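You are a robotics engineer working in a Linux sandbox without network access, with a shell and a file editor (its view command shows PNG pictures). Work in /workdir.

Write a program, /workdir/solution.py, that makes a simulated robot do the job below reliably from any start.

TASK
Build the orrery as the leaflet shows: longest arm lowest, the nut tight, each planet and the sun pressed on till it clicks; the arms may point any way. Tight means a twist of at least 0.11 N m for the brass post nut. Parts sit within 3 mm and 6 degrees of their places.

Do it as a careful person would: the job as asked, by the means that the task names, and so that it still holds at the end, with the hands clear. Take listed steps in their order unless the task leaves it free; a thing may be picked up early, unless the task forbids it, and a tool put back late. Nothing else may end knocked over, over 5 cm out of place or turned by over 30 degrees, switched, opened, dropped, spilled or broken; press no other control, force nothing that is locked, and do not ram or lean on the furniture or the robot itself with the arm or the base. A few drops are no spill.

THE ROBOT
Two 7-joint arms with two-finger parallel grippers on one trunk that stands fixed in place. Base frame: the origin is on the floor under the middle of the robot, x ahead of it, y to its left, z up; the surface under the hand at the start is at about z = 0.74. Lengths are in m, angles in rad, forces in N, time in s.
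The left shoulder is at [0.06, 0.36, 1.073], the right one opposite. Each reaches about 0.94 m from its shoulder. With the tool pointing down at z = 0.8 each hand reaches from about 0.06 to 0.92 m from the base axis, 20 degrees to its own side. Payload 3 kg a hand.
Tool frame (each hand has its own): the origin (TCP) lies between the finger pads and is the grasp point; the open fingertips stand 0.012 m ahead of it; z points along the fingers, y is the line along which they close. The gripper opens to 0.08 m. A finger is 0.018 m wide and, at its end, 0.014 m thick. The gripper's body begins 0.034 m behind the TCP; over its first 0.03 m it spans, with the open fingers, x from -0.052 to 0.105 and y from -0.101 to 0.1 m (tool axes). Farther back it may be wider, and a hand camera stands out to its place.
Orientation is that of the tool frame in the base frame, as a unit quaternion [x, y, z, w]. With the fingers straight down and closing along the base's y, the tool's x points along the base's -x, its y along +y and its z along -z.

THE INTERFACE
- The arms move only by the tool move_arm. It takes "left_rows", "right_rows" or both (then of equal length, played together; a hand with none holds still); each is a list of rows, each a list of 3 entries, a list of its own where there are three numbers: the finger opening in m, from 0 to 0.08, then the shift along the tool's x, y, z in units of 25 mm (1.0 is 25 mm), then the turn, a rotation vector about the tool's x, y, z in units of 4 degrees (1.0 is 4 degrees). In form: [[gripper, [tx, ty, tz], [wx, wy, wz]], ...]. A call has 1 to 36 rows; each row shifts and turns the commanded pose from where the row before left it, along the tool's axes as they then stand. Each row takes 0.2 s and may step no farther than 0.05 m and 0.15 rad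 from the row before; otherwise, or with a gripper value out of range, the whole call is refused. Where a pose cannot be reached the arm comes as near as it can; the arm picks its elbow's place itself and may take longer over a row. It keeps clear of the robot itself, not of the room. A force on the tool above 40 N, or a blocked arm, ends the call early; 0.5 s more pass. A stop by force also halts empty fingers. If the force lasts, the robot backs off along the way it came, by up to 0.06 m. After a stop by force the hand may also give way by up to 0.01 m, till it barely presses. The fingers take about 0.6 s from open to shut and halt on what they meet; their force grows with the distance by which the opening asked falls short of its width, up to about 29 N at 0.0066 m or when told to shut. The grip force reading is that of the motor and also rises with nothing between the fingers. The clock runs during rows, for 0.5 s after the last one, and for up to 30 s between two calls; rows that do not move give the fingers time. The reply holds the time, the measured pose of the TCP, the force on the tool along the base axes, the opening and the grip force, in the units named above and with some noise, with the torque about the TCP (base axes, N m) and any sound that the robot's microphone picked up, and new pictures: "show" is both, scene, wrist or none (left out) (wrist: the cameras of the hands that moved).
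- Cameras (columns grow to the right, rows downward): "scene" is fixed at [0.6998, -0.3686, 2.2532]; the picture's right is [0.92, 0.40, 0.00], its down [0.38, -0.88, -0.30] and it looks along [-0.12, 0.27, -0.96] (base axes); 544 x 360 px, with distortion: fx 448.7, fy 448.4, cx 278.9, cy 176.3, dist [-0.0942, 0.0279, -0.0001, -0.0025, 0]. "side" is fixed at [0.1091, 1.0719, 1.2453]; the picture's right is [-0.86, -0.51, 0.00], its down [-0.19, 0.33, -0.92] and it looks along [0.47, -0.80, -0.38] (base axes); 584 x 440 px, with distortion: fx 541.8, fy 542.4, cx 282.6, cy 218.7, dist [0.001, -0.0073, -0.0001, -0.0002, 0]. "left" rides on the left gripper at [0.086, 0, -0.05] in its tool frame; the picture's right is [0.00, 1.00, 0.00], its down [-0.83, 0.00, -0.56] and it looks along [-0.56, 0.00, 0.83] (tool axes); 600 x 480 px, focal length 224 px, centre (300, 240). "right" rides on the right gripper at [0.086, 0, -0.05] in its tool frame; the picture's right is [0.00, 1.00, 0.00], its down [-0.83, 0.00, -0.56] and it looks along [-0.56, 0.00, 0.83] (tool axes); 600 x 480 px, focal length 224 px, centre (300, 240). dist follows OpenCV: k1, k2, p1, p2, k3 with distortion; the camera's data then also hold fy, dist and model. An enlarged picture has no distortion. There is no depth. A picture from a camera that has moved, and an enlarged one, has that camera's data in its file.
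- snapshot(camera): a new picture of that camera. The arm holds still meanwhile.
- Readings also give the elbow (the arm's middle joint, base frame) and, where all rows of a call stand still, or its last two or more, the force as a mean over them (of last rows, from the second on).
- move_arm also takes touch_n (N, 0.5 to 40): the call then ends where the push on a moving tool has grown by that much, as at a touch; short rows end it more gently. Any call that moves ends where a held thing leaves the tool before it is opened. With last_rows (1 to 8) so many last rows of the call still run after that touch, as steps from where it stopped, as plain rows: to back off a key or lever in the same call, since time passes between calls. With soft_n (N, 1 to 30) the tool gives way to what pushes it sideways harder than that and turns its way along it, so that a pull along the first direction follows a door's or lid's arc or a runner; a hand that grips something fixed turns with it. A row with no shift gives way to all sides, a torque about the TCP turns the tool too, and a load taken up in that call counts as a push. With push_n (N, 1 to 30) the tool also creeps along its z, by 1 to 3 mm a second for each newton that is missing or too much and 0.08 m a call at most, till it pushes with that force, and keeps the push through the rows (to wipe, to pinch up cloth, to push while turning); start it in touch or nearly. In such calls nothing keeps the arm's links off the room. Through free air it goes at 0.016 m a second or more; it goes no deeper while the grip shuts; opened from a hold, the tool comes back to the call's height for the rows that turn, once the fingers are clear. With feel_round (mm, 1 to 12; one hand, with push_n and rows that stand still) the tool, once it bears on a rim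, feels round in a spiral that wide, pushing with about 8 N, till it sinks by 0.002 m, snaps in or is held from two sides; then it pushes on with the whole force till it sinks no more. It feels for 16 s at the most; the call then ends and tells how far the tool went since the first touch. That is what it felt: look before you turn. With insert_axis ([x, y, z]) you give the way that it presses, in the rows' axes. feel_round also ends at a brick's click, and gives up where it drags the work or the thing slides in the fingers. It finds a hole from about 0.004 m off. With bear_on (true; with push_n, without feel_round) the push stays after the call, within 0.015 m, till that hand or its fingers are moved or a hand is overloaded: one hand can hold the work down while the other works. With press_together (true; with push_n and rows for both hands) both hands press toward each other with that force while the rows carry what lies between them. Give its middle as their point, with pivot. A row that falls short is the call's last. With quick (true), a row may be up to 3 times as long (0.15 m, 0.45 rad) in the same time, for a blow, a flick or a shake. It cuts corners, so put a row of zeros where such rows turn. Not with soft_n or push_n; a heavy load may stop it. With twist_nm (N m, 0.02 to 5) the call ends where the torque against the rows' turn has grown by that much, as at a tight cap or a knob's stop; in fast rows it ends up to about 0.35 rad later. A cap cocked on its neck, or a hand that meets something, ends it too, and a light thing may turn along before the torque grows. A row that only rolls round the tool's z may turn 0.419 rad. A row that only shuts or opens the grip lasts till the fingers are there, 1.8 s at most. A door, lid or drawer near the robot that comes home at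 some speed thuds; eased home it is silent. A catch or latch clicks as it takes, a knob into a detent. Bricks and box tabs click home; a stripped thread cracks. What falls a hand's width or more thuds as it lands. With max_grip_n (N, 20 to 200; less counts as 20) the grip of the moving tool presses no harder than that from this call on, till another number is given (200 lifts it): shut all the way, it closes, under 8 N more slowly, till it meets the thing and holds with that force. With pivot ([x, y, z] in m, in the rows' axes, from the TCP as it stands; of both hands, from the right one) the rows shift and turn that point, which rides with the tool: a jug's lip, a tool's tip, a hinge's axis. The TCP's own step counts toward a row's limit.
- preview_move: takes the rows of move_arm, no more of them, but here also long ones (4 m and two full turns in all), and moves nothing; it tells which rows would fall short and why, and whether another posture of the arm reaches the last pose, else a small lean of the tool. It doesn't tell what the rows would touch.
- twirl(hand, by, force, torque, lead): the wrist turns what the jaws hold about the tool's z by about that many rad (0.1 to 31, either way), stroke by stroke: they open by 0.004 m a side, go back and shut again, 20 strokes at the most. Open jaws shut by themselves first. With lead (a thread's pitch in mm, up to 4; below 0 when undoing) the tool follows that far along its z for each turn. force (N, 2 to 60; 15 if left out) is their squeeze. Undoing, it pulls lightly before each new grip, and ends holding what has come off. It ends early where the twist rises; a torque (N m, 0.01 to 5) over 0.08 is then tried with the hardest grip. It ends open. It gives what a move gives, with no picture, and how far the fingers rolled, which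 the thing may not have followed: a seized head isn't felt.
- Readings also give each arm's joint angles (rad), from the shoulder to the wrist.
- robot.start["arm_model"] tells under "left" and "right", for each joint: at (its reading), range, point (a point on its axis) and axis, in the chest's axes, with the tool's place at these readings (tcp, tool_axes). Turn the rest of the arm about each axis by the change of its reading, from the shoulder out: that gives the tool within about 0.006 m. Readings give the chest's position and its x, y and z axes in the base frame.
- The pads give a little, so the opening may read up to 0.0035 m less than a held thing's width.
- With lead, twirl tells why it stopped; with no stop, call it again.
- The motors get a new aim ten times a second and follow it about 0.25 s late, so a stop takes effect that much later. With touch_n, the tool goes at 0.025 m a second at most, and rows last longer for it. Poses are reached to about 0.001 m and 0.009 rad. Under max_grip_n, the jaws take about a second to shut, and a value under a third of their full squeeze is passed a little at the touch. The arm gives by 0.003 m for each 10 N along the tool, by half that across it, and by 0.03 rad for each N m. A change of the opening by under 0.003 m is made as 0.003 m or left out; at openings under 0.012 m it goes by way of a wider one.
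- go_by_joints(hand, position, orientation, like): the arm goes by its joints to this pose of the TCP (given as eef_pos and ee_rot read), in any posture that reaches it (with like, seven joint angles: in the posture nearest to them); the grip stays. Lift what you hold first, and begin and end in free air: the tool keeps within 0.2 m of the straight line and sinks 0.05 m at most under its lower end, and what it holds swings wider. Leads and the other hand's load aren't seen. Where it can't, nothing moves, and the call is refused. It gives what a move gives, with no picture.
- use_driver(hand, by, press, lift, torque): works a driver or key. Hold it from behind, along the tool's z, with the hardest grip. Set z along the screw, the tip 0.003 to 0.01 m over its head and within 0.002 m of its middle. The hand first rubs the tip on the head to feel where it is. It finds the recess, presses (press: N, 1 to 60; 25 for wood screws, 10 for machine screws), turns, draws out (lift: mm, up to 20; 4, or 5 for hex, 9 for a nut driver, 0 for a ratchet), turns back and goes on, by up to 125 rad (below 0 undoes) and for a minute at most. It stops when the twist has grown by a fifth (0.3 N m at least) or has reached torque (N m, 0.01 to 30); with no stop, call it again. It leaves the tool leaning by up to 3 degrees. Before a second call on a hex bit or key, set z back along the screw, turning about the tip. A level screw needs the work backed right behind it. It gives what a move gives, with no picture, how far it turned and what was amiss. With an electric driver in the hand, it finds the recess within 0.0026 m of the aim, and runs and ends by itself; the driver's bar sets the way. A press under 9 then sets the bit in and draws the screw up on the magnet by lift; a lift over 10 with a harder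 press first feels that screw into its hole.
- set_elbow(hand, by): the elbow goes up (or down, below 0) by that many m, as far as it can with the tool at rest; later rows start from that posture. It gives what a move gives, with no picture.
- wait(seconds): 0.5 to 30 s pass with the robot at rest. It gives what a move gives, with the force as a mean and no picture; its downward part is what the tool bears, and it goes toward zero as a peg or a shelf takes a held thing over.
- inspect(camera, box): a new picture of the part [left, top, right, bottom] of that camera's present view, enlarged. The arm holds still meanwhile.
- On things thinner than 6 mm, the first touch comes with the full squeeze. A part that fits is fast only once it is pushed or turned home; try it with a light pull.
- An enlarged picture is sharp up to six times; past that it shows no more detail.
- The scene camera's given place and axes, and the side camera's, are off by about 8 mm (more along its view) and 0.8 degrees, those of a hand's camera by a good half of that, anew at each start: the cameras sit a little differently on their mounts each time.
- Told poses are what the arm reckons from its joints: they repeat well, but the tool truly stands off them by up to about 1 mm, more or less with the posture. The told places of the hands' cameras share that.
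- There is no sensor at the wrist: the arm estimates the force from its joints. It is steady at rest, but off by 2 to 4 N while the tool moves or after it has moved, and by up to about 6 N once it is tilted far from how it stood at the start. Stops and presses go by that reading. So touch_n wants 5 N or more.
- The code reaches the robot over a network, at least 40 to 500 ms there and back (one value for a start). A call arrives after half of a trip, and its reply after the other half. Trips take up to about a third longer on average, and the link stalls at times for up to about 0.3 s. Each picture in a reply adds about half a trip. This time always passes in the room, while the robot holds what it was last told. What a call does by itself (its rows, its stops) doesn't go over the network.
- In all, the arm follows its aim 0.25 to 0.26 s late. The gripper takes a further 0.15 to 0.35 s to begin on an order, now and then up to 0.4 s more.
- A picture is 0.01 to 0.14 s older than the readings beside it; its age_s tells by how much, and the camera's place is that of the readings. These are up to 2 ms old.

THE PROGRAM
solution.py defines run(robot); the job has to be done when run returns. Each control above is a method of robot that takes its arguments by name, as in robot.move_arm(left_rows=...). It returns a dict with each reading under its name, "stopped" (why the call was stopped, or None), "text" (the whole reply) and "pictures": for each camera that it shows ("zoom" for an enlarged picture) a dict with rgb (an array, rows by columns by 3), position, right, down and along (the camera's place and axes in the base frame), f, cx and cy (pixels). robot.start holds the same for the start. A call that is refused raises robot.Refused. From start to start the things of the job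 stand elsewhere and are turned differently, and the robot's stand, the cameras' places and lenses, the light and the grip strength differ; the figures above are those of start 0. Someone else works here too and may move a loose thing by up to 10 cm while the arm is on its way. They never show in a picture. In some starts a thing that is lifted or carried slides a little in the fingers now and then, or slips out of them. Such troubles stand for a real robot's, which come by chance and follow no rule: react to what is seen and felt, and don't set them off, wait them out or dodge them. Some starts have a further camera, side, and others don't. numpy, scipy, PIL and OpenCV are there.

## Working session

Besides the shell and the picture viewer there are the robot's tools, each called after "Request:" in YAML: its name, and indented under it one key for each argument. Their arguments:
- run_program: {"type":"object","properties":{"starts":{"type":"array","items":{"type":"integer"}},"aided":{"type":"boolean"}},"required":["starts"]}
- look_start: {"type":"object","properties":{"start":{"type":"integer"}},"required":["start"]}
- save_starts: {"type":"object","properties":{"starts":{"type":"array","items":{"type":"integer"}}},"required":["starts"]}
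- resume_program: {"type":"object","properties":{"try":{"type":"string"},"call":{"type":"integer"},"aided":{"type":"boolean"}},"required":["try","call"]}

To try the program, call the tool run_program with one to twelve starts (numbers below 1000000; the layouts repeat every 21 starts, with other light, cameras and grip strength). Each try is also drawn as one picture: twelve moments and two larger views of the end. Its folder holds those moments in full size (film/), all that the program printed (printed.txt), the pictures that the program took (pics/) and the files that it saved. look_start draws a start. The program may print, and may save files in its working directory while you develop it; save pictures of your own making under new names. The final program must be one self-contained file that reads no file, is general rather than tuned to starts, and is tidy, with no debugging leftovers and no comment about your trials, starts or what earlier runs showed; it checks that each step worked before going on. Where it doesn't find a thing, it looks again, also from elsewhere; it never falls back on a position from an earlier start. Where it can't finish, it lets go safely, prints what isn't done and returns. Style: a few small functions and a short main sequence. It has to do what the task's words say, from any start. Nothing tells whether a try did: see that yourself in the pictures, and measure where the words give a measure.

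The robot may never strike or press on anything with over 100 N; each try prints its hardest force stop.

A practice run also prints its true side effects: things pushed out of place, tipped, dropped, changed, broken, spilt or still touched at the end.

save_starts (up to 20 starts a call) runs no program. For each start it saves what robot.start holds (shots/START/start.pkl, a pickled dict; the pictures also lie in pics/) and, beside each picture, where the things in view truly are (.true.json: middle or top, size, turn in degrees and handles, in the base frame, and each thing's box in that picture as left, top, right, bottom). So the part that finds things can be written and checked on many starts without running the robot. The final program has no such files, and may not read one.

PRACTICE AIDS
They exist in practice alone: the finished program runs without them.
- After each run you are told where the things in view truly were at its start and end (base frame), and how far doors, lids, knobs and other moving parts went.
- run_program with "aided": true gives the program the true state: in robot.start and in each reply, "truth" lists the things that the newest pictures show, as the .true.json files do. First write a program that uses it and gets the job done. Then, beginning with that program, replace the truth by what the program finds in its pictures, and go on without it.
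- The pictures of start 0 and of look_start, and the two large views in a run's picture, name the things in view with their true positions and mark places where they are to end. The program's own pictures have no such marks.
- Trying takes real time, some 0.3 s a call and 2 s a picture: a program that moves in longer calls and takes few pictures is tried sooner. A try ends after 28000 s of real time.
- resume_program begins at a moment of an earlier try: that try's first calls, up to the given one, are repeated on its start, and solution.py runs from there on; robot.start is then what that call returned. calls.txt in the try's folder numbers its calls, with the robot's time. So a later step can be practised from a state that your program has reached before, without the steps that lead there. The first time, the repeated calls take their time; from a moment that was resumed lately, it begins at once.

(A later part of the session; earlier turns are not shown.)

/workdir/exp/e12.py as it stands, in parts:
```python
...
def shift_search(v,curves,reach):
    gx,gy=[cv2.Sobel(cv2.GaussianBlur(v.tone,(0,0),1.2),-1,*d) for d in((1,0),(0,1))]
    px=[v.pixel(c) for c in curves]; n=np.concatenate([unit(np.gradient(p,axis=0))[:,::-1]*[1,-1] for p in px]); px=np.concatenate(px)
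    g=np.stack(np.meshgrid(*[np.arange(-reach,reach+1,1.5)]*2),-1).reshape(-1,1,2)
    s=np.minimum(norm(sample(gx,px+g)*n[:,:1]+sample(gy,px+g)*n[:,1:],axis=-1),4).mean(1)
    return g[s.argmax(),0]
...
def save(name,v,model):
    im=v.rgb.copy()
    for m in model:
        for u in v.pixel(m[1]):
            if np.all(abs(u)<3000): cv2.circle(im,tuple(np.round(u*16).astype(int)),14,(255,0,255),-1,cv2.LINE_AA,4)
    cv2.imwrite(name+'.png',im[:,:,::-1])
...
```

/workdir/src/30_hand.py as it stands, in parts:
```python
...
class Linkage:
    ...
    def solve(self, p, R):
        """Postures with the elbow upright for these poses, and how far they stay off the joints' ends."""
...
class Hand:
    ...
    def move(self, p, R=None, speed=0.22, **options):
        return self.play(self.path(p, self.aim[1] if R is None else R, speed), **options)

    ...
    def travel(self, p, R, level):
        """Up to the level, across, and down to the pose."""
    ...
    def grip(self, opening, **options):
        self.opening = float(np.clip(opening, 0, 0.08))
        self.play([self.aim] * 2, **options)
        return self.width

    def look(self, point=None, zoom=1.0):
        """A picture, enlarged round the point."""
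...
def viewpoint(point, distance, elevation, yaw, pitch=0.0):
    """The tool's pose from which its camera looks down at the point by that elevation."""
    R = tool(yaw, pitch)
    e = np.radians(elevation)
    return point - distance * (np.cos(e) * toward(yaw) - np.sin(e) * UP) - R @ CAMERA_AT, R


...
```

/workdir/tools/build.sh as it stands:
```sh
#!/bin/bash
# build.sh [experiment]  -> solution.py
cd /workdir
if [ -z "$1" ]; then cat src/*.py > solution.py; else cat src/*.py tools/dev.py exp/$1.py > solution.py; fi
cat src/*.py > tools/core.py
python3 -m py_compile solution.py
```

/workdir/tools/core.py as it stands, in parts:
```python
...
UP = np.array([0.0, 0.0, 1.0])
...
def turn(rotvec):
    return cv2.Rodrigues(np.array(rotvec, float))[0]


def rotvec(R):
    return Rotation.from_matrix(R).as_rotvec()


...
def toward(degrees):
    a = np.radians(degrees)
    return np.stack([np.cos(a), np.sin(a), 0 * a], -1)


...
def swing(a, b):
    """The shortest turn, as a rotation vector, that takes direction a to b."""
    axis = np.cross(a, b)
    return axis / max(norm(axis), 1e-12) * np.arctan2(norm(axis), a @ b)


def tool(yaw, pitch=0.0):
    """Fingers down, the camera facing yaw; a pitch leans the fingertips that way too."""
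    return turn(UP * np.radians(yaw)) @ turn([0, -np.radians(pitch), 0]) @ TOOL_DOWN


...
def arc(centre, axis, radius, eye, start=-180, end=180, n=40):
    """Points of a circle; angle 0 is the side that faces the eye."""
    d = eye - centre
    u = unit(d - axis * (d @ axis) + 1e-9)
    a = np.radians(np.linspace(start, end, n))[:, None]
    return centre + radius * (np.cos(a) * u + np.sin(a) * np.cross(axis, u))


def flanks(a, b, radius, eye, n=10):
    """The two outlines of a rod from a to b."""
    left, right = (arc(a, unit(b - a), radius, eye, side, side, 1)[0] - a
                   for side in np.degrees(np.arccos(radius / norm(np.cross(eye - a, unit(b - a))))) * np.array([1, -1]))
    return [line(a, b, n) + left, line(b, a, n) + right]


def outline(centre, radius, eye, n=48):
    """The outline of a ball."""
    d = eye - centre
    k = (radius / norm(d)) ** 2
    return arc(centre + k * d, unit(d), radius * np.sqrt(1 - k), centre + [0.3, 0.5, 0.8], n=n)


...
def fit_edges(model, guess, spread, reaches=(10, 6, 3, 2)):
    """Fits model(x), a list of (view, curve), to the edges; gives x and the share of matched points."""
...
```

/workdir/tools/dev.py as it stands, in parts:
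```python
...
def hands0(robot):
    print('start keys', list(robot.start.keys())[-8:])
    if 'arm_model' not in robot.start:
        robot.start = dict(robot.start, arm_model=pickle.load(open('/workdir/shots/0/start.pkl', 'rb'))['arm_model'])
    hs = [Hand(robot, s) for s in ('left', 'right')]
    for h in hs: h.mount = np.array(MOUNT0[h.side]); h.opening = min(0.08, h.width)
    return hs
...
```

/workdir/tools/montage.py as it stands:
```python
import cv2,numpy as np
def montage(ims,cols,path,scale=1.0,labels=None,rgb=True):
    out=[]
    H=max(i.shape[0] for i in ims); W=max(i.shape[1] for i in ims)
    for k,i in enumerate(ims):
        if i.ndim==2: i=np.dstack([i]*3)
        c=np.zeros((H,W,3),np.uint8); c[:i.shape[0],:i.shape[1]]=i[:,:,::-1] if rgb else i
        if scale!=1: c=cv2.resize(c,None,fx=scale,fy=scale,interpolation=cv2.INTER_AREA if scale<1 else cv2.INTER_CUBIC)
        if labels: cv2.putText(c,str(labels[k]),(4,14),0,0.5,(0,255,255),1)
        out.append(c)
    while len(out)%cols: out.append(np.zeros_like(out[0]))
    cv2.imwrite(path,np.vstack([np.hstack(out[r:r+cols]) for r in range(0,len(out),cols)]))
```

```bash
cd /workdir
ls runs | tail -8; cat tools/log.sh tools/show.py tools/saved.py tools/rl.py; W=230 tools/log.sh 29 | tail -50
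```

```text
022_start0
023_start0
024_start0
025_start0
026_start0
027_start0
028_start0
029_start0
#!/bin/bash
# log.sh RUN [from] [to]
grep -v '^ *$' /workdir/runs/$(printf %03d $1)_*/printed.txt | grep -v '^   q' | sed -E "s/'position'.*'orientation': [^}]*//; s/move_arm //; s/_rows': /:/; s/inspect \{'camera': '(l|r)[^}]*\}/\1/" | cut -c1-${W:-220} | sed -n "${2:-1},${3:-\$}p"
from rl import *
n=int(sys.argv[1]); ks=[int(k) for k in sys.argv[4:]] or range(1,len(pics(n))+1)
montage([picture(pics(n)[k-1])['rgb'] for k in ks],int(sys.argv[2]),'/workdir/view/a.png',float(sys.argv[3]),labels=list(ks))
from rl import *
n=int(sys.argv[1]); ims=[]; labels=sys.argv[4:]
for k in labels: ims.append(picture(pics(n)[int(k)-1])['rgb'] if k.isdigit() else cv2.imread(rundir(n)+f'/{k}.png')[:,:,::-1])
montage(ims,int(sys.argv[2]),'/workdir/view/a.png',float(sys.argv[3]),labels=labels)
import sys,glob,json,os,re,pickle; sys.path.insert(0,'/workdir/tools')
from core import *
from montage import montage
np.set_printoptions(precision=4,suppress=True,linewidth=170)
def rundir(n): return glob.glob(f'/workdir/runs/{int(n):03d}_*')[0]
def pics(n):
    return [f for f in sorted(glob.glob(rundir(n)+'/pics/*.png'),key=lambda f:int(os.path.basename(f).split('_')[0])) if not os.path.basename(f).startswith('000_')]
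def picture(f):
    p=json.load(open(f[:-4]+'.json')); p['rgb']=cv2.imread(f)[:,:,::-1].copy(); return p
def pic(n,k,mount=np.zeros(6)): return View(picture(pics(n)[k-1]),np.array(mount))
def draw(view,curves,scale=1,col=(255,0,255)):
    im=cv2.resize(view.rgb,None,fx=scale,fy=scale,interpolation=cv2.INTER_CUBIC).copy()
    for c in curves:
        for u in view.pixel(np.atleast_2d(c)):
            if np.all(abs(u)<3000): cv2.circle(im,tuple(np.round(((u+0.5)*scale-0.5)*16).astype(int)),14,col,-1,cv2.LINE_AA,4)
    return im
def tool_of(view):
    R=view.told[1]@CAMERA_AXES.T
    return view.told[0]-R@CAMERA_AT,R
start keys ['right_joint angles', 'right_elbow', 'chest position', 'chest axes', '6.00 times; it has an f, cx and cy of its own', 'truth', 'pictures', 'arm_model']
#1 t=577.4 {'left:2} [0.4782, 0.0767, 1.0513] F [0.7, 0.2, -1.3] w 0.0 22.0 
#2 t=579.7 go_by_joints {'hand': 'left', } [0.3298, 0.3598, 1.0999] F [1.1, 0.6, 1.3] w 0.0 22.9 
#3 t=580.7 {'right:1} [0.4207, -0.0493, 0.9994] F [0.6, 0.2, -0.5] w 0.0203 0.1 
#4 t=584.8 go_by_joints {'hand': 'right', } [0.6819, -0.2909, 0.9999] F [-1.0, -0.3, -2.0] w 0.0203 0.1 
#5 t=586.5 {'right:5} [0.682, -0.2912, 0.7942] F [-1.0, -1.4, -1.2] w 0.0203 0.1 
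#6 t=587.8 {'right:2} [0.6822, -0.2909, 0.7938] F [-0.7, -1.4, -2.0] w 0.0322 0.1 
#7 pic1 r 
ball [  0.7014  -0.3037   0.7505 -31.6469] 0.6092130201073602
#8 t=590.7 {'right:6, 'touch_n': 10} [0.7011, -0.3034, 0.7559] F [-1.5, -0.5, -1.1] w 0.0322 0.0 
#9 t=592.1 {'right:2} [0.701, -0.3032, 0.7559] F [-1.6, -0.5, -1.1] w 0.0195 28.9 
#10 t=593.9 {'right:5} [0.7006, -0.3034, 0.9698] F [-1.5, 0.0, -1.7] w 0.0195 29.1 
#11 t=594.8 {'right:1} [0.701, -0.3034, 0.9756] F [-0.7, 0.7, -1.3] w 0.0195 29.4 
#12 t=598.0 go_by_joints {'hand': 'right', } [0.4773, 0.2952, 0.9753] F [-0.3, 1.4, -0.5] w 0.0195 29.0 
#13 t=598.9 {'right:1} [0.477, 0.2956, 0.9362] F [-0.9, 0.8, -1.2] w 0.0195 28.9 
#14 pic2 r 
in hand [-0.0029  0.0001  0.0062  0.0214  0.1477] [-0.0022  0.      0.005 ] 0.7878847391023162
axis [-0.0348 -0.1443 -0.9889]
  located [0.4796 0.3016 0.8971] moved [1.3257 2.0828 0.1454] 0.6764705882352942
#15 t=600.8 {'right:4} [0.4775, 0.2958, 0.9231] F [-0.9, 1.5, -1.8] w 0.0195 29.0 
#16 pic3 r 
#17 t=603.1 {'right:6, 'touch_n': 5} [0.4776, 0.2961, 0.9127] F [0.7, 2.0, 0.2] w 0.0195 29.0 
None [ 0.0086  0.4418 -8.5475]
#18 pic4 r 
#19 t=604.3 {'right:1} [0.4777, 0.2962, 0.9116] F [0.7, 1.9, 0.5] w 0.0195 29.4 
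PRESS [ 0.1086  0.5418 -9.6475] [0.7 1.9 0.5]
#20 t=605.2 {'right:1} [0.4777, 0.2964, 0.9098] F [0.1, 2.0, 0.6] w 0.0195 28.9 
PRESS [  0.1086   0.7418 -11.4475] [0.1 2.  0.6]
#21 t=606.0 {'right:1} [0.4774, 0.2963, 0.9088] F [0.1, 3.7, 1.2] w 0.0195 28.6 
PRESS [ -0.2026   0.7551 -12.4203] [0.1 3.7 1.2]
#22 t=606.9 {'right:1} [0.4771, 0.2967, 0.908] F [0.3, 3.7, 1.9] w 0.0195 29.2 
PRESS [ -0.5026   1.1551 -13.2203] [0.3 3.7 1.9]
#23 t=607.9 {'right:1} [0.4768, 0.2972, 0.9069] F [0.5, 4.1, 2.9] w 0.0195 28.8 
PRESS [ -0.8026   1.6551 -14.3203] [0.5 4.1 2.9]
#24 t=608.8 {'right:1} [0.477, 0.2969, 0.906] F [0.6, 4.0, 3.2] w 0.0195 28.8 
PRESS [ -0.6026   1.3551 -15.2203] [0.6 4.  3.2]
#25 t=609.6 {'right:1} [0.477, 0.2971, 0.9049] F [0.4, 3.8, 4.4] w 0.0195 28.6 
PRESS [ -0.5556   1.5925 -16.3069] [0.4 3.8 4.4]
#26 pic5 r 
{'name': 'orrery stand', 'centre': [0.478, 0.077, 0.811], 'size': [0.15, 0.15, 0.141], 'yaw': -23.0, 'tilt': 0, 'foot_top_z': [0.74, 0.881]}
#27 pic6 snapshot {'camera': 'right'} ['taken']
```

View /workdir/start0/pics/000_side.png

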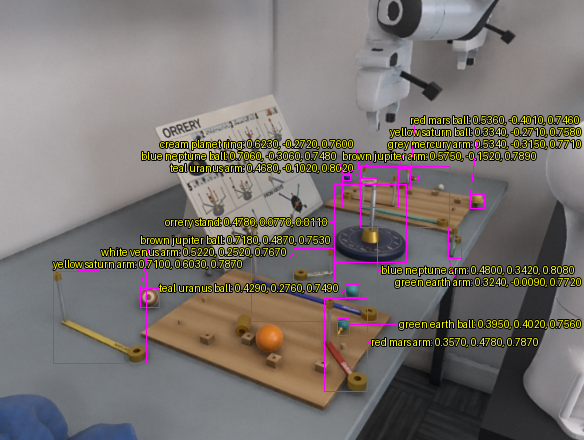

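```bash
cd /workdir/tools; python3 saved.py 29 3 0.9 b1 b2 4 5 6 7
```

```text
(no output)
```

View /workdir/view/a.png

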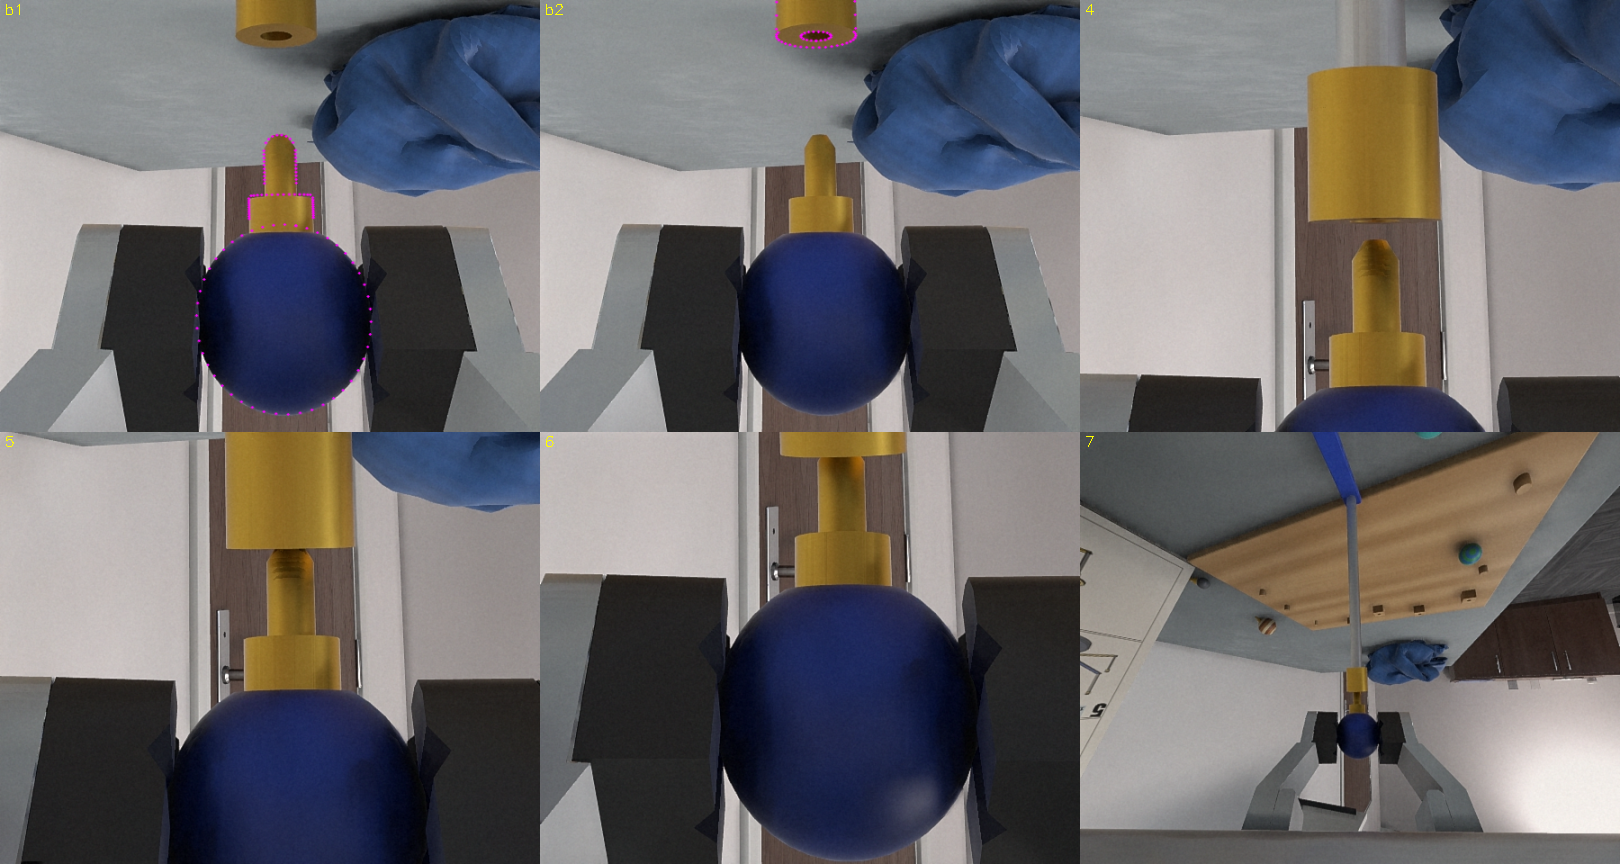

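```bash
cd /workdir/runs/029_start0; ls . film; tail -5 calls.txt; cat *.json 2>/dev/null | head -c 1500
```

```text
.:
b0.png
b1.png
b2.png
calls.txt
film
film.png
pics
printed.txt
solution.py

film:
00_576s.png
01_576s.png
02_576s.png
03_607s.png
04_607s.png
05_607s.png
06_607s.png
07_607s.png
08_607s.png
09_610s.png
10_610s.png
11_610s.png
314 607.9 s move_arm
315 608.8 s move_arm
316 609.6 s move_arm
317 609.9 s inspect
318 610.2 s snapshot
```

View /workdir/runs/029_start0/film.png

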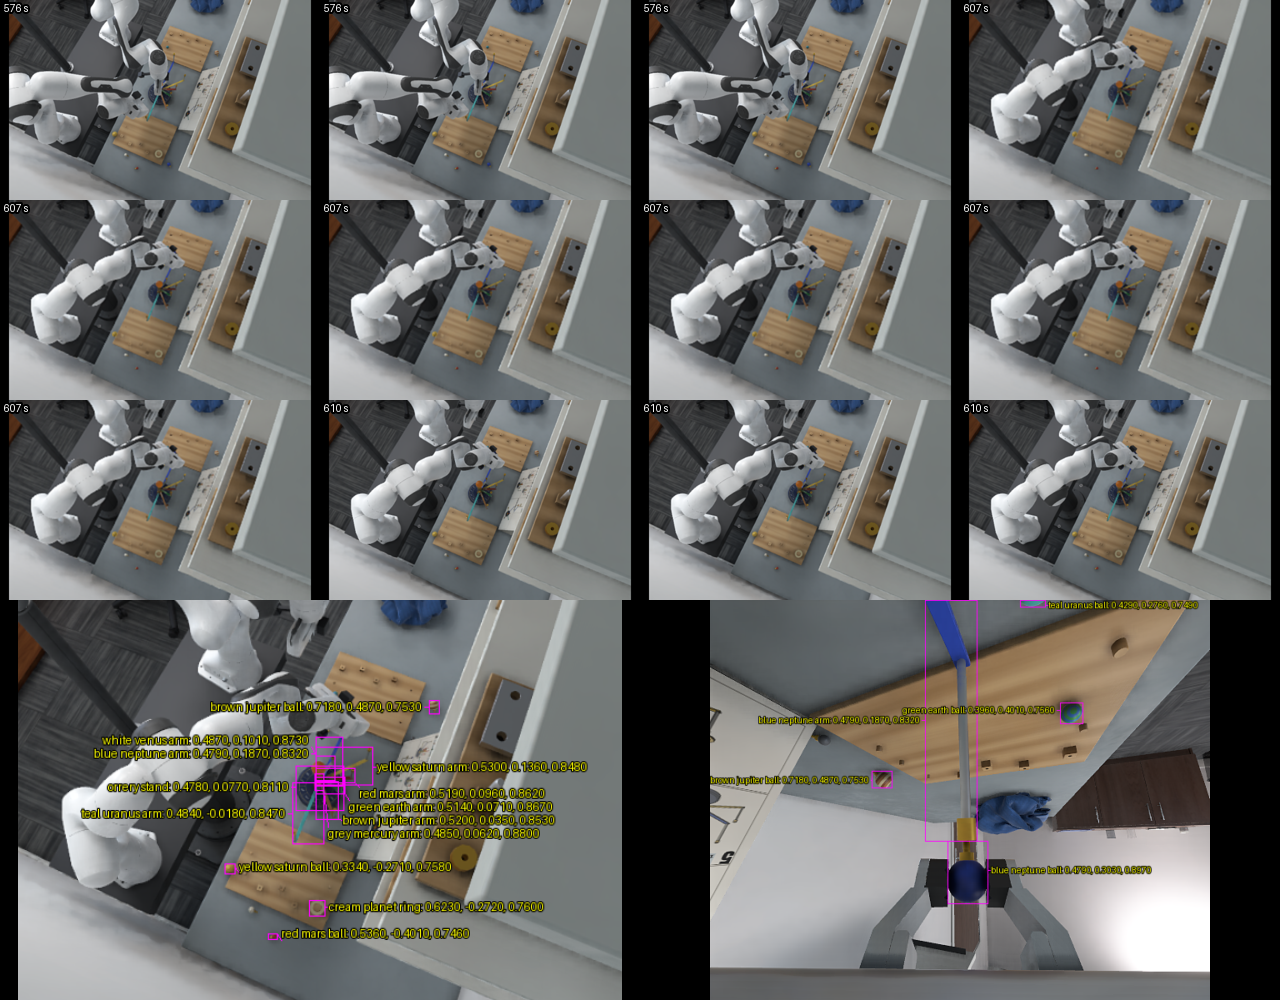

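```bash
cd /workdir; cat > exp/e13.txt <<'E'
def sph(t,h): return np.sin(np.radians(t))*toward(h)-np.cos(np.radians(t))*UP
def ball2(v,c,ax,r):
    e=v.eye
    cs=[outline(c,r,e)]+flanks(c+(r+0.0003)*ax,c+(r+0.003)*ax,0.004,e,6)+flanks(c+(r+0.0045)*ax,c+(r+0.0085)*ax,0.002,e,10)
    return [(v,x) for x in cs]
def sock2(v,top,ax=UP):
    e=v.eye
    return [(v,arc(top,ax,0.0055,e,n=30)),(v,arc(top-0.012*ax,ax,0.0055,e,-80,80,12))]+[(v,c) for c in flanks(top-0.001*ax,top-0.011*ax,0.0055,e,10)]
def shifted(v,d):
    import copy; w=copy.copy(v); w.centre=v.centre+d; return w
def both(h,o,ct,ax,s,r,tag):
    c=h.at+h.axes@ct; a=h.axes@ax; mid=(c+s)/2
    v=h.look(mid,4); w=o.look(mid,6)
    d=shift_search(w,[m[1] for m in ball2(w,c,a,r)+sock2(w,s)],30); print('shift',d)
    def f(x):
        w2=shifted(w,x[8:10]); aa=turn([x[3],x[4],0])@a
        return ball2(v,x[:3],aa,r)+sock2(v,x[5:8])+ball2(w2,x[:3],aa,r)+sock2(w2,x[5:8])
    x,m=fit_edges(f,[*c,0,0,*s,*d],np.array([.001]*3+[.1,.1]+[.002]*3+[8,8]),(16,10,6,4,3,2))
    M=f(x); n=len(M)//2; save(tag+'a',v,M[:n]); save(tag+'b',M[n][0],M[n:])
    a=turn([x[3],x[4],0])@a; print('FIT',m,'c',x[:3],'moved',(x[:3]-c)*1000,'axis',a,'s',x[5:8],'shift',x[8:],'tip-s',(x[:3]+(r+.011)*a-x[5:8])*1000)
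    return h.axes.T@(x[:3]-h.at),h.axes.T@a,x[5:8]
def go(robot):
    L,h=hands0(robot); h.opening=0; r=0.0105
    s=np.array([0.4796,0.3016,0.8971]); ct=np.array([-0.0025,0,0.0055]); ax=h.axes.T@-UP
    L.grip(0.08); L.travel(*viewpoint(s+0.01*UP,0.24,25,-20),1.05)
    ct,ax,s=both(h,L,ct,ax,s,r,'f1')
    R=turn(swing(h.axes@ax,-UP))@h.axes; tip=ct+(r+0.011)*ax
    h.move(s+0.003*UP-R@tip,R,speed=0.02)
    ct,ax,s=both(h,L,ct,ax,s,r,'f2'); tip=ct+(r+0.011)*ax
    e=s-(h.at+h.axes@tip); e[2]=0
    h.move(h.aim[0]+e-0.003*UP,speed=0.005)
    for k in range(6):
        h.move(h.aim[0]-0.0012*UP,speed=0.01); print('PRESS',(h.at+h.axes@tip-s)*1000,h.force); L.look(s,6)
    h.look(s,6)
E
cat exp/common2.txt exp/e13.txt > exp/e13.py; tools/build.sh e13; sed -n 300,308p runs/029_start0/calls.txt
```

```text
300 592.1 s move_arm
301 593.9 s move_arm
302 594.8 s move_arm
303 598.0 s go_by_joints
304 598.9 s move_arm
305 599.1 s inspect
306 600.8 s move_arm
307 601.0 s inspect
308 603.1 s move_arm
```

Request:
resume_program:
  try: "029_start0"
  call: 304
  aided: true

```text
start 0: the program ran to its end; ended at 601 s after 2 calls; force stops 0; side effects: orrery neptune is still touched; picture: runs/030_start0/film.png
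truly, at the start (base frame, m): orrery stand middle [0.478, 0.077, 0.811], turned -23.0 degrees; blue neptune arm middle [0.48, 0.342, 0.808], turned 0.0 degrees; teal uranus arm middle [0.468, -0.102, 0.802], turned 0.0 degrees; yellow saturn arm middle [0.71, 0.603, 0.787], turned -2.0 degrees; brown jupiter arm middle [0.575, -0.152, 0.789], turned 180.0 degrees; red mars arm middle [0.357, 0.478, 0.787], turned -40.0 degrees; green earth arm middle [0.324, -0.009, 0.772], turned 99.0 degrees; white venus arm middle [0.522, 0.252, 0.767], turned -135.0 degrees; grey mercury arm middle [0.534, -0.315, 0.771], turned -87.0 degrees; cream planet ring middle [0.623, -0.272, 0.76], turned -90.0 degrees; blue neptune ball middle [0.706, -0.306, 0.748], turned -32.0 degrees; teal uranus ball middle [0.429, 0.276, 0.749], turned -105.0 degrees; yellow saturn ball middle [0.334, -0.271, 0.758], turned 147.0 degrees; brown jupiter ball middle [0.718, 0.487, 0.753], turned -49.0 degrees; red mars ball middle [0.536, -0.401, 0.746], turned -143.0 degrees; green earth ball middle [0.395, 0.402, 0.756], turned 90.0 degrees
truly, at the end (base frame, m): orrery stand middle [0.478, 0.077, 0.811], turned -23.0 degrees; blue neptune arm middle [0.478, 0.184, 0.839], turned 90.0 degrees; teal uranus arm middle [0.481, -0.02, 0.842], turned -89.0 degrees; yellow saturn arm middle [0.532, 0.135, 0.847], turned 48.0 degrees; brown jupiter arm middle [0.519, 0.034, 0.852], turned -47.0 degrees; red mars arm middle [0.52, 0.095, 0.861], turned 25.0 degrees; green earth arm middle [0.514, 0.07, 0.866], turned -10.0 degrees; white venus arm middle [0.488, 0.1, 0.873], turned 70.0 degrees; grey mercury arm middle [0.485, 0.061, 0.879], turned -68.0 degrees; cream planet ring middle [0.623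, -0.272, 0.76], turned -90.0 degrees; blue neptune ball middle [0.478, 0.3, 0.927], turned -111.0 degrees; teal uranus ball middle [0.429, 0.276, 0.749], turned -105.0 degrees; yellow saturn ball middle [0.334, -0.271, 0.758], turned 147.0 degrees; brown jupiter ball middle [0.718, 0.487, 0.753], turned -49.0 degrees; red mars ball middle [0.536, -0.401, 0.746], turned -143.0 degrees; green earth ball middle [0.396, 0.401, 0.756], turned 99.0 degrees
start keys ['right_joint angles', 'right_elbow', "right joints allow a turn about the tool's z of", 'chest position', 'chest axes', 'truth', 'pictures', 'arm_model']
#1 t=600.6 move_arm {'left_rows': 2} [0.3301, 0.36, 1.1] F [-0.6, -1.1, -1.0] w 0.0798 0.1 
FAILED Refused('it found no way there; nothing moved')
```

```bash
cd /workdir; cat > exp/e14.txt <<'E'
def go(robot):
    L,h=hands0(robot); h.opening=0; r=0.0105
    s=np.array([0.4796,0.3016,0.8971]); print(h.joints, h.reply['right_elbow'])
    def prev(p,R):
        p0,R0=L.aim; row=[0.08,list(R0.T@(p-p0)/0.025),list(rotvec(R0.T@R)/np.radians(4))]
        print(p,L.linkage.solve(p[None],R[None])); robot.preview_move(left_rows=[row])
    for d,yaw in ((0.24,-20),(0.24,-50),(0.24,-80),(0.2,-50),(0.16,-50),(0.12,-50),(0.16,-100),(0.12,-100)):
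        prev(*viewpoint(s+0.01*UP,d,25,yaw))
    for d in (0.1,0.05,0.02,0):
        R=tool(-100,55); prev(s-0.025*UP-d*R[:,2],R)
E
cat exp/common2.txt exp/e14.txt > exp/e14.py; tools/build.sh e14
```

```text
(no output)
```

Request:
resume_program:
  try: "029_start0"
  call: 304
  aided: true

```text
start 0: the program ran to its end; ended at 601 s after 12 calls; force stops 0; side effects: orrery neptune is still touched; picture: runs/031_start0/film.png
truly, at the start (base frame, m): orrery stand middle [0.478, 0.077, 0.811], turned -23.0 degrees; blue neptune arm middle [0.48, 0.342, 0.808], turned 0.0 degrees; teal uranus arm middle [0.468, -0.102, 0.802], turned 0.0 degrees; yellow saturn arm middle [0.71, 0.603, 0.787], turned -2.0 degrees; brown jupiter arm middle [0.575, -0.152, 0.789], turned 180.0 degrees; red mars arm middle [0.357, 0.478, 0.787], turned -40.0 degrees; green earth arm middle [0.324, -0.009, 0.772], turned 99.0 degrees; white venus arm middle [0.522, 0.252, 0.767], turned -135.0 degrees; grey mercury arm middle [0.534, -0.315, 0.771], turned -87.0 degrees; cream planet ring middle [0.623, -0.272, 0.76], turned -90.0 degrees; blue neptune ball middle [0.706, -0.306, 0.748], turned -32.0 degrees; teal uranus ball middle [0.429, 0.276, 0.749], turned -105.0 degrees; yellow saturn ball middle [0.334, -0.271, 0.758], turned 147.0 degrees; brown jupiter ball middle [0.718, 0.487, 0.753], turned -49.0 degrees; red mars ball middle [0.536, -0.401, 0.746], turned -143.0 degrees; green earth ball middle [0.395, 0.402, 0.756], turned 90.0 degrees
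truly, at the end (base frame, m): orrery stand middle [0.478, 0.077, 0.811], turned -23.0 degrees; blue neptune arm middle [0.478, 0.184, 0.839], turned 90.0 degrees; teal uranus arm middle [0.481, -0.02, 0.842], turned -89.0 degrees; yellow saturn arm middle [0.532, 0.135, 0.847], turned 48.0 degrees; brown jupiter arm middle [0.519, 0.034, 0.852], turned -47.0 degrees; red mars arm middle [0.52, 0.095, 0.861], turned 25.0 degrees; green earth arm middle [0.514, 0.07, 0.866], turned -10.0 degrees; white venus arm middle [0.488, 0.1, 0.873], turned 70.0 degrees; grey mercury arm middle [0.485, 0.061, 0.879], turned -68.0 degrees; cream planet ring middle [0.623, -0.272, 0.76], turned -90.0 degrees; blue neptune ball middle [0.478, 0.3, 0.927], turned -111.0 degrees; teal uranus ball middle [0.429, 0.276, 0.749], turned -105.0 degrees; yellow saturn ball middle [0.334, -0.271, 0.758], turned 147.0 degrees; brown jupiter ball middle [0.718, 0.487, 0.753], turned -49.0 degrees; red mars ball middle [0.536, -0.401, 0.746], turned -143.0 degrees; green earth ball middle [0.396, 0.401, 0.756], turned 99.0 degrees
_move {'left_rows': 1} ['every row is in reach']
[0.4824 0.3177 0.8836] (array([[-0.2165,  0.2347,  0.    ,  2.4001,  0.9413,  1.2135, -2.6419]]), array([0.6368]))
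#11 preview_move {'left_rows': 1} ['every row is in reach']
[0.4796 0.3016 0.8721] (array([[-0.1772,  0.2517,  0.    ,  2.4156,  0.9823,  1.1797, -2.6591]]), array([0.6213]))
#12 preview_move {'left_rows': 1} ['every row is in reach']
```

```bash
cd /workdir; W=600 tools/log.sh 31
```

```text
start keys ['right_joint angles', 'right_elbow', "right joints allow a turn about the tool's z of", 'chest position', 'chest axes', 'truth', 'pictures', 'arm_model']
[ 0.955  0.661  0.075  1.674  0.36   0.241 -0.55 ] [0.2049, -0.1451, 1.2719]
[0.356  0.3466 0.9585] (array([[ 0.045 , -0.6445,  0.    ,  2.99  ,  0.0001,  0.7963, -0.3041]]), array([0.0468]))
#1 preview_move {'left:1} ['left hand would fall short: row 1 (row 1: the arm would meet the other arm; short by 0.093 m and 0.227 rad; no clear posture reaches the last pose from here; it does with the tool turned by [-0.244, 0.087, 0.0] rad about the base axes)']
[0.3951 0.4023 0.9585] (array([[-0.126 , -0.4758,  0.    ,  2.872 ,  0.    ,  0.7457, -0.9987]]), array([0.1649]))
#2 preview_move {'left:1} ['every row is in reach']
[0.4568 0.4311 0.9585] (array([[-0.1776, -0.2564,  0.    ,  2.6774,  0.    ,  0.7208, -1.5739]]), array([0.3595]))
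#3 preview_move {'left:1} ['every row is in reach']
[0.4184 0.3746 0.9416] (array([[-0.0409, -0.3562,  0.    ,  2.8265,  0.0001,  0.6716, -0.9137]]), array([0.2104]))
#4 preview_move {'left:1} ['every row is in reach']
[0.4417 0.3468 0.9247] (array([[ 0.0343, -0.2354,  0.    ,  2.7682,  0.0001,  0.609 , -0.8384]]), array([0.2687]))
#5 preview_move {'left:1} ['every row is in reach']
[0.465  0.319  0.9078] (array([[ 0.1006, -0.1165,  0.    ,  2.6986,  0.0002,  0.5597, -0.7722]]), array([0.3382]))
#6 preview_move {'left:1} ['left hand would fall short: row 1 (row 1: the arm would meet the other arm; short by 0.186 m and 0.681 rad; another posture of the arm reaches the last pose)']
[0.4898 0.3597 0.9247] (array([[ 0.0005, -0.0989,  0.    ,  2.6182,  0.0001,  0.6225, -1.7449]]), array([0.4187]))
#7 preview_move {'left:1} ['every row is in reach']
[0.4836 0.324  0.9078] (array([[ 0.0846, -0.0685,  0.    ,  2.6414,  0.0002,  0.5689, -1.6608]]), array([0.3955]))
#8 preview_move {'left:1} ['every row is in reach']
[0.4938 0.3823 0.9295] (array([[-0.3619,  0.1948,  0.    ,  2.3034,  0.8034,  1.3617, -2.5862]]), array([0.7334]))
#9 preview_move {'left:1} ['every row is in reach']
[0.4867 0.3419 0.9008] (array([[-0.2734,  0.2144,  0.    ,  2.3703,  0.8847,  1.2669, -2.6186]]), array([0.6666]))
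#10 preview_move {'left:1} ['every row is in reach']
[0.4824 0.3177 0.8836] (array([[-0.2165,  0.2347,  0.    ,  2.4001,  0.9413,  1.2135, -2.6419]]), array([0.6368]))
#11 preview_move {'left:1} ['every row is in reach']
[0.4796 0.3016 0.8721] (array([[-0.1772,  0.2517,  0.    ,  2.4156,  0.9823,  1.1797, -2.6591]]), array([0.6213]))
#12 preview_move {'left:1} ['every row is in reach']
```

```bash
cd /workdir; sed -i 's/0.24,25,-20/0.22,25,-50/' exp/e13.txt; cat exp/common2.txt exp/e13.txt > exp/e13.py; tools/build.sh e13
```

```text
(no output)
```

Request:
resume_program:
  try: "029_start0"
  call: 304
  aided: true

```text
start 0: the program ran to its end; ended at 616 s after 22 calls; force stops 0; side effects: orrery neptune is still touched; picture: runs/032_start0/film.png
truly, at the start (base frame, m): orrery stand middle [0.478, 0.077, 0.811], turned -23.0 degrees; blue neptune arm middle [0.48, 0.342, 0.808], turned 0.0 degrees; teal uranus arm middle [0.468, -0.102, 0.802], turned 0.0 degrees; yellow saturn arm middle [0.71, 0.603, 0.787], turned -2.0 degrees; brown jupiter arm middle [0.575, -0.152, 0.789], turned 180.0 degrees; red mars arm middle [0.357, 0.478, 0.787], turned -40.0 degrees; green earth arm middle [0.324, -0.009, 0.772], turned 99.0 degrees; white venus arm middle [0.522, 0.252, 0.767], turned -135.0 degrees; grey mercury arm middle [0.534, -0.315, 0.771], turned -87.0 degrees; cream planet ring middle [0.623, -0.272, 0.76], turned -90.0 degrees; blue neptune ball middle [0.706, -0.306, 0.748], turned -32.0 degrees; teal uranus ball middle [0.429, 0.276, 0.749], turned -105.0 degrees; yellow saturn ball middle [0.334, -0.271, 0.758], turned 147.0 degrees; brown jupiter ball middle [0.718, 0.487, 0.753], turned -49.0 degrees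; red mars ball middle [0.536, -0.401, 0.746], turned -143.0 degrees; green earth ball middle [0.395, 0.402, 0.756], turned 90.0 degrees
truly, at the end (base frame, m): orrery stand middle [0.478, 0.077, 0.811], turned -23.0 degrees; blue neptune arm middle [0.479, 0.186, 0.836], turned 90.0 degrees; teal uranus arm middle [0.483, -0.019, 0.845], turned -88.0 degrees; yellow saturn arm middle [0.531, 0.135, 0.848], turned 49.0 degrees; brown jupiter arm middle [0.519, 0.035, 0.852], turned -46.0 degrees; red mars arm middle [0.52, 0.096, 0.861], turned 25.0 degrees; green earth arm middle [0.514, 0.071, 0.866], turned -10.0 degrees; white venus arm middle [0.488, 0.1, 0.873], turned 70.0 degrees; grey mercury arm middle [0.485, 0.061, 0.879], turned -68.0 degrees; cream planet ring middle [0.623, -0.272, 0.76], turned -90.0 degrees; blue neptune ball middle [0.478, 0.299, 0.907], turned -111.0 degrees; teal uranus ball middle [0.429, 0.276, 0.749], turned -105.0 degrees; yellow saturn ball middle [0.334, -0.271, 0.758], turned 147.0 degrees; brown jupiter ball middle [0.718, 0.487, 0.753], turned -49.0 degrees; red mars ball middle [0.536, -0.401, 0.746], turned -143.0 degrees; green earth ball middle [0.396, 0.401, 0.756], turned 99.0 degrees

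PRESS [ 0.0019  0.3953 -6.0745] [-0.7  1.  -1.4]
#19 pic9 inspect {'camera': 'left', 'box': [251, 331, 351, 411]} 
#20 t=615.0 move_arm {'right_rows': 1} [0.4769, 0.2945, 0.9152] F [-1.1, 0.9, -1.4] w 0.0195 29.2 
PRESS [-0.1981  0.5953 -7.1745] [-1.1  0.9 -1.4]
#21 pic10 inspect {'camera': 'left', 'box': [251, 331, 351, 411]} 
#22 pic11 inspect {'camera': 'right', 'box': [253, 263, 353, 343]}
```

```bash
cd /workdir; W=300 tools/log.sh 32; cd tools; python3 saved.py 32 4 0.7 f1a f1b f2a f2b 6 7 8 9 10 11 12
```

```text
start keys ['right_joint angles', 'right_elbow', "right joints allow a turn about the tool's z of", 'chest position', 'chest axes', 'truth', 'pictures', 'arm_model']
#1 t=600.6 {'left:2} [0.3301, 0.36, 1.1] F [-0.6, -1.1, -1.0] w 0.0798 0.1 
#2 t=602.8 go_by_joints {'hand': 'left', } [0.4069, 0.3885, 1.0503] F [0.0, 0.6, 1.3] w 0.0798 0.1 
#3 t=604.1 {'left:3} [0.4068, 0.3881, 0.95] F [1.3, -0.7, 0.4] w 0.0798 0.2 
#4 pic1 r 
#5 pic2 l 
shift [-18.   10.5]
FIT 0.6990616750675488 c [0.4789 0.301  0.9327] moved [ 0.2707  0.5344 -0.582 ] axis [ 0.0098 -0.0192 -0.9998] s [0.4791 0.2998 0.8977] shift [-7.5369  2.0676] tip-s [-0.0077  0.7419 13.4247]
#6 t=606.2 {'right:3} [0.4772, 0.2937, 0.925] F [-0.2, 0.5, -1.9] w 0.0195 28.6 
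#7 pic3 r 
#8 pic4 l 
shift [-7.5  3. ]
FIT 0.8032764520222507 c [0.4791 0.2991 0.922 ] moved [-0.0618 -0.0698  0.6189] axis [ 0.0023  0.003  -1.    ] s [0.4791 0.2994 0.8978] shift [-5.5823  0.0481] tip-s [ 0.0558 -0.2504  2.6116]
#9 t=608.3 {'right:4} [0.477, 0.2939, 0.9219] F [-0.7, 1.3, -1.0] w 0.0195 29.1 
#10 t=609.2 {'right:1} [0.4771, 0.2942, 0.9209] F [-0.8, 0.9, -1.5] w 0.0195 29.0 
PRESS [-0.0442  0.2496 -1.4884] [-0.8  0.9 -1.5]
#11 pic5 l 
#12 t=610.4 {'right:1} [0.4768, 0.2941, 0.92] F [-1.0, 0.8, -1.0] w 0.0195 28.9 
PRESS [-0.3442  0.1496 -2.3884] [-1.   0.8 -1. ]
#13 pic6 l 
#14 t=611.5 {'right:1} [0.477, 0.2941, 0.9188] F [-0.9, 1.2, -1.3] w 0.0195 29.0 
PRESS [-0.1442  0.1496 -3.5884] [-0.9  1.2 -1.3]
#15 pic7 l 
#16 t=612.7 {'right:1} [0.4771, 0.2941, 0.9175] F [-0.7, 1.2, -1.3] w 0.0195 29.3 
PRESS [-0.0442  0.1496 -4.8884] [-0.7  1.2 -1.3]
#17 pic8 l 
#18 t=613.9 {'right:1} [0.4771, 0.2943, 0.9163] F [-0.7, 1.0, -1.4] w 0.0195 28.7 
PRESS [ 0.0019  0.3953 -6.0745] [-0.7  1.  -1.4]
#19 pic9 l 
#20 t=615.0 {'right:1} [0.4769, 0.2945, 0.9152] F [-1.1, 0.9, -1.4] w 0.0195 29.2 
PRESS [-0.1981  0.5953 -7.1745] [-1.1  0.9 -1.4]
#21 pic10 l 
#22 pic11 r Traceback (most recent call last):
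  File "/workdir/tools/saved.py", line 3, in <module>
    for k in labels: ims.append(picture(pics(n)[int(k)-1])['rgb'] if k.isdigit() else cv2.imread(rundir(n)+f'/{k}.png')[:,:,::-1])
                                        ~~~~~~~^^^^^^^^^^
IndexError: list index out of range
```

View /workdir/view/a.png

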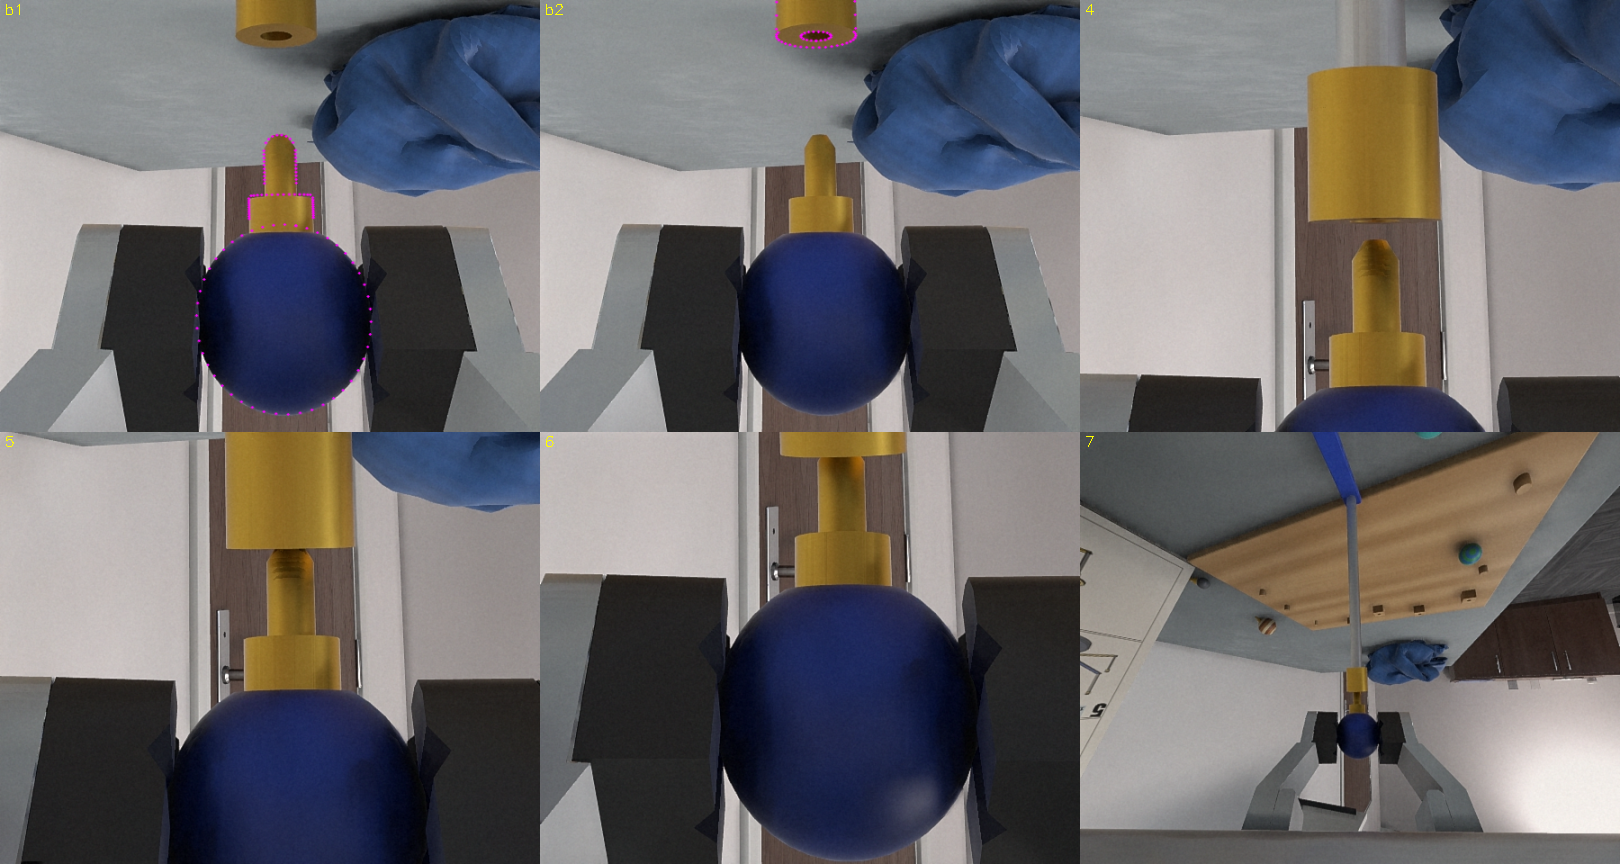

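```bash
cd /workdir/tools; ls ../runs/032_start0/pics | head -30; python3 saved.py 32 4 0.7 f1a f1b f2a f2b 5 6 7 8 9 10 11
```

```text
368_zoom.json
368_zoom.png
369_zoom.json
369_zoom.png
371_zoom.json
371_zoom.png
372_zoom.json
372_zoom.png
375_zoom.json
375_zoom.png
377_zoom.json
377_zoom.png
379_zoom.json
379_zoom.png
381_zoom.json
381_zoom.png
383_zoom.json
383_zoom.png
385_zoom.json
385_zoom.png
386_zoom.json
386_zoom.png
```

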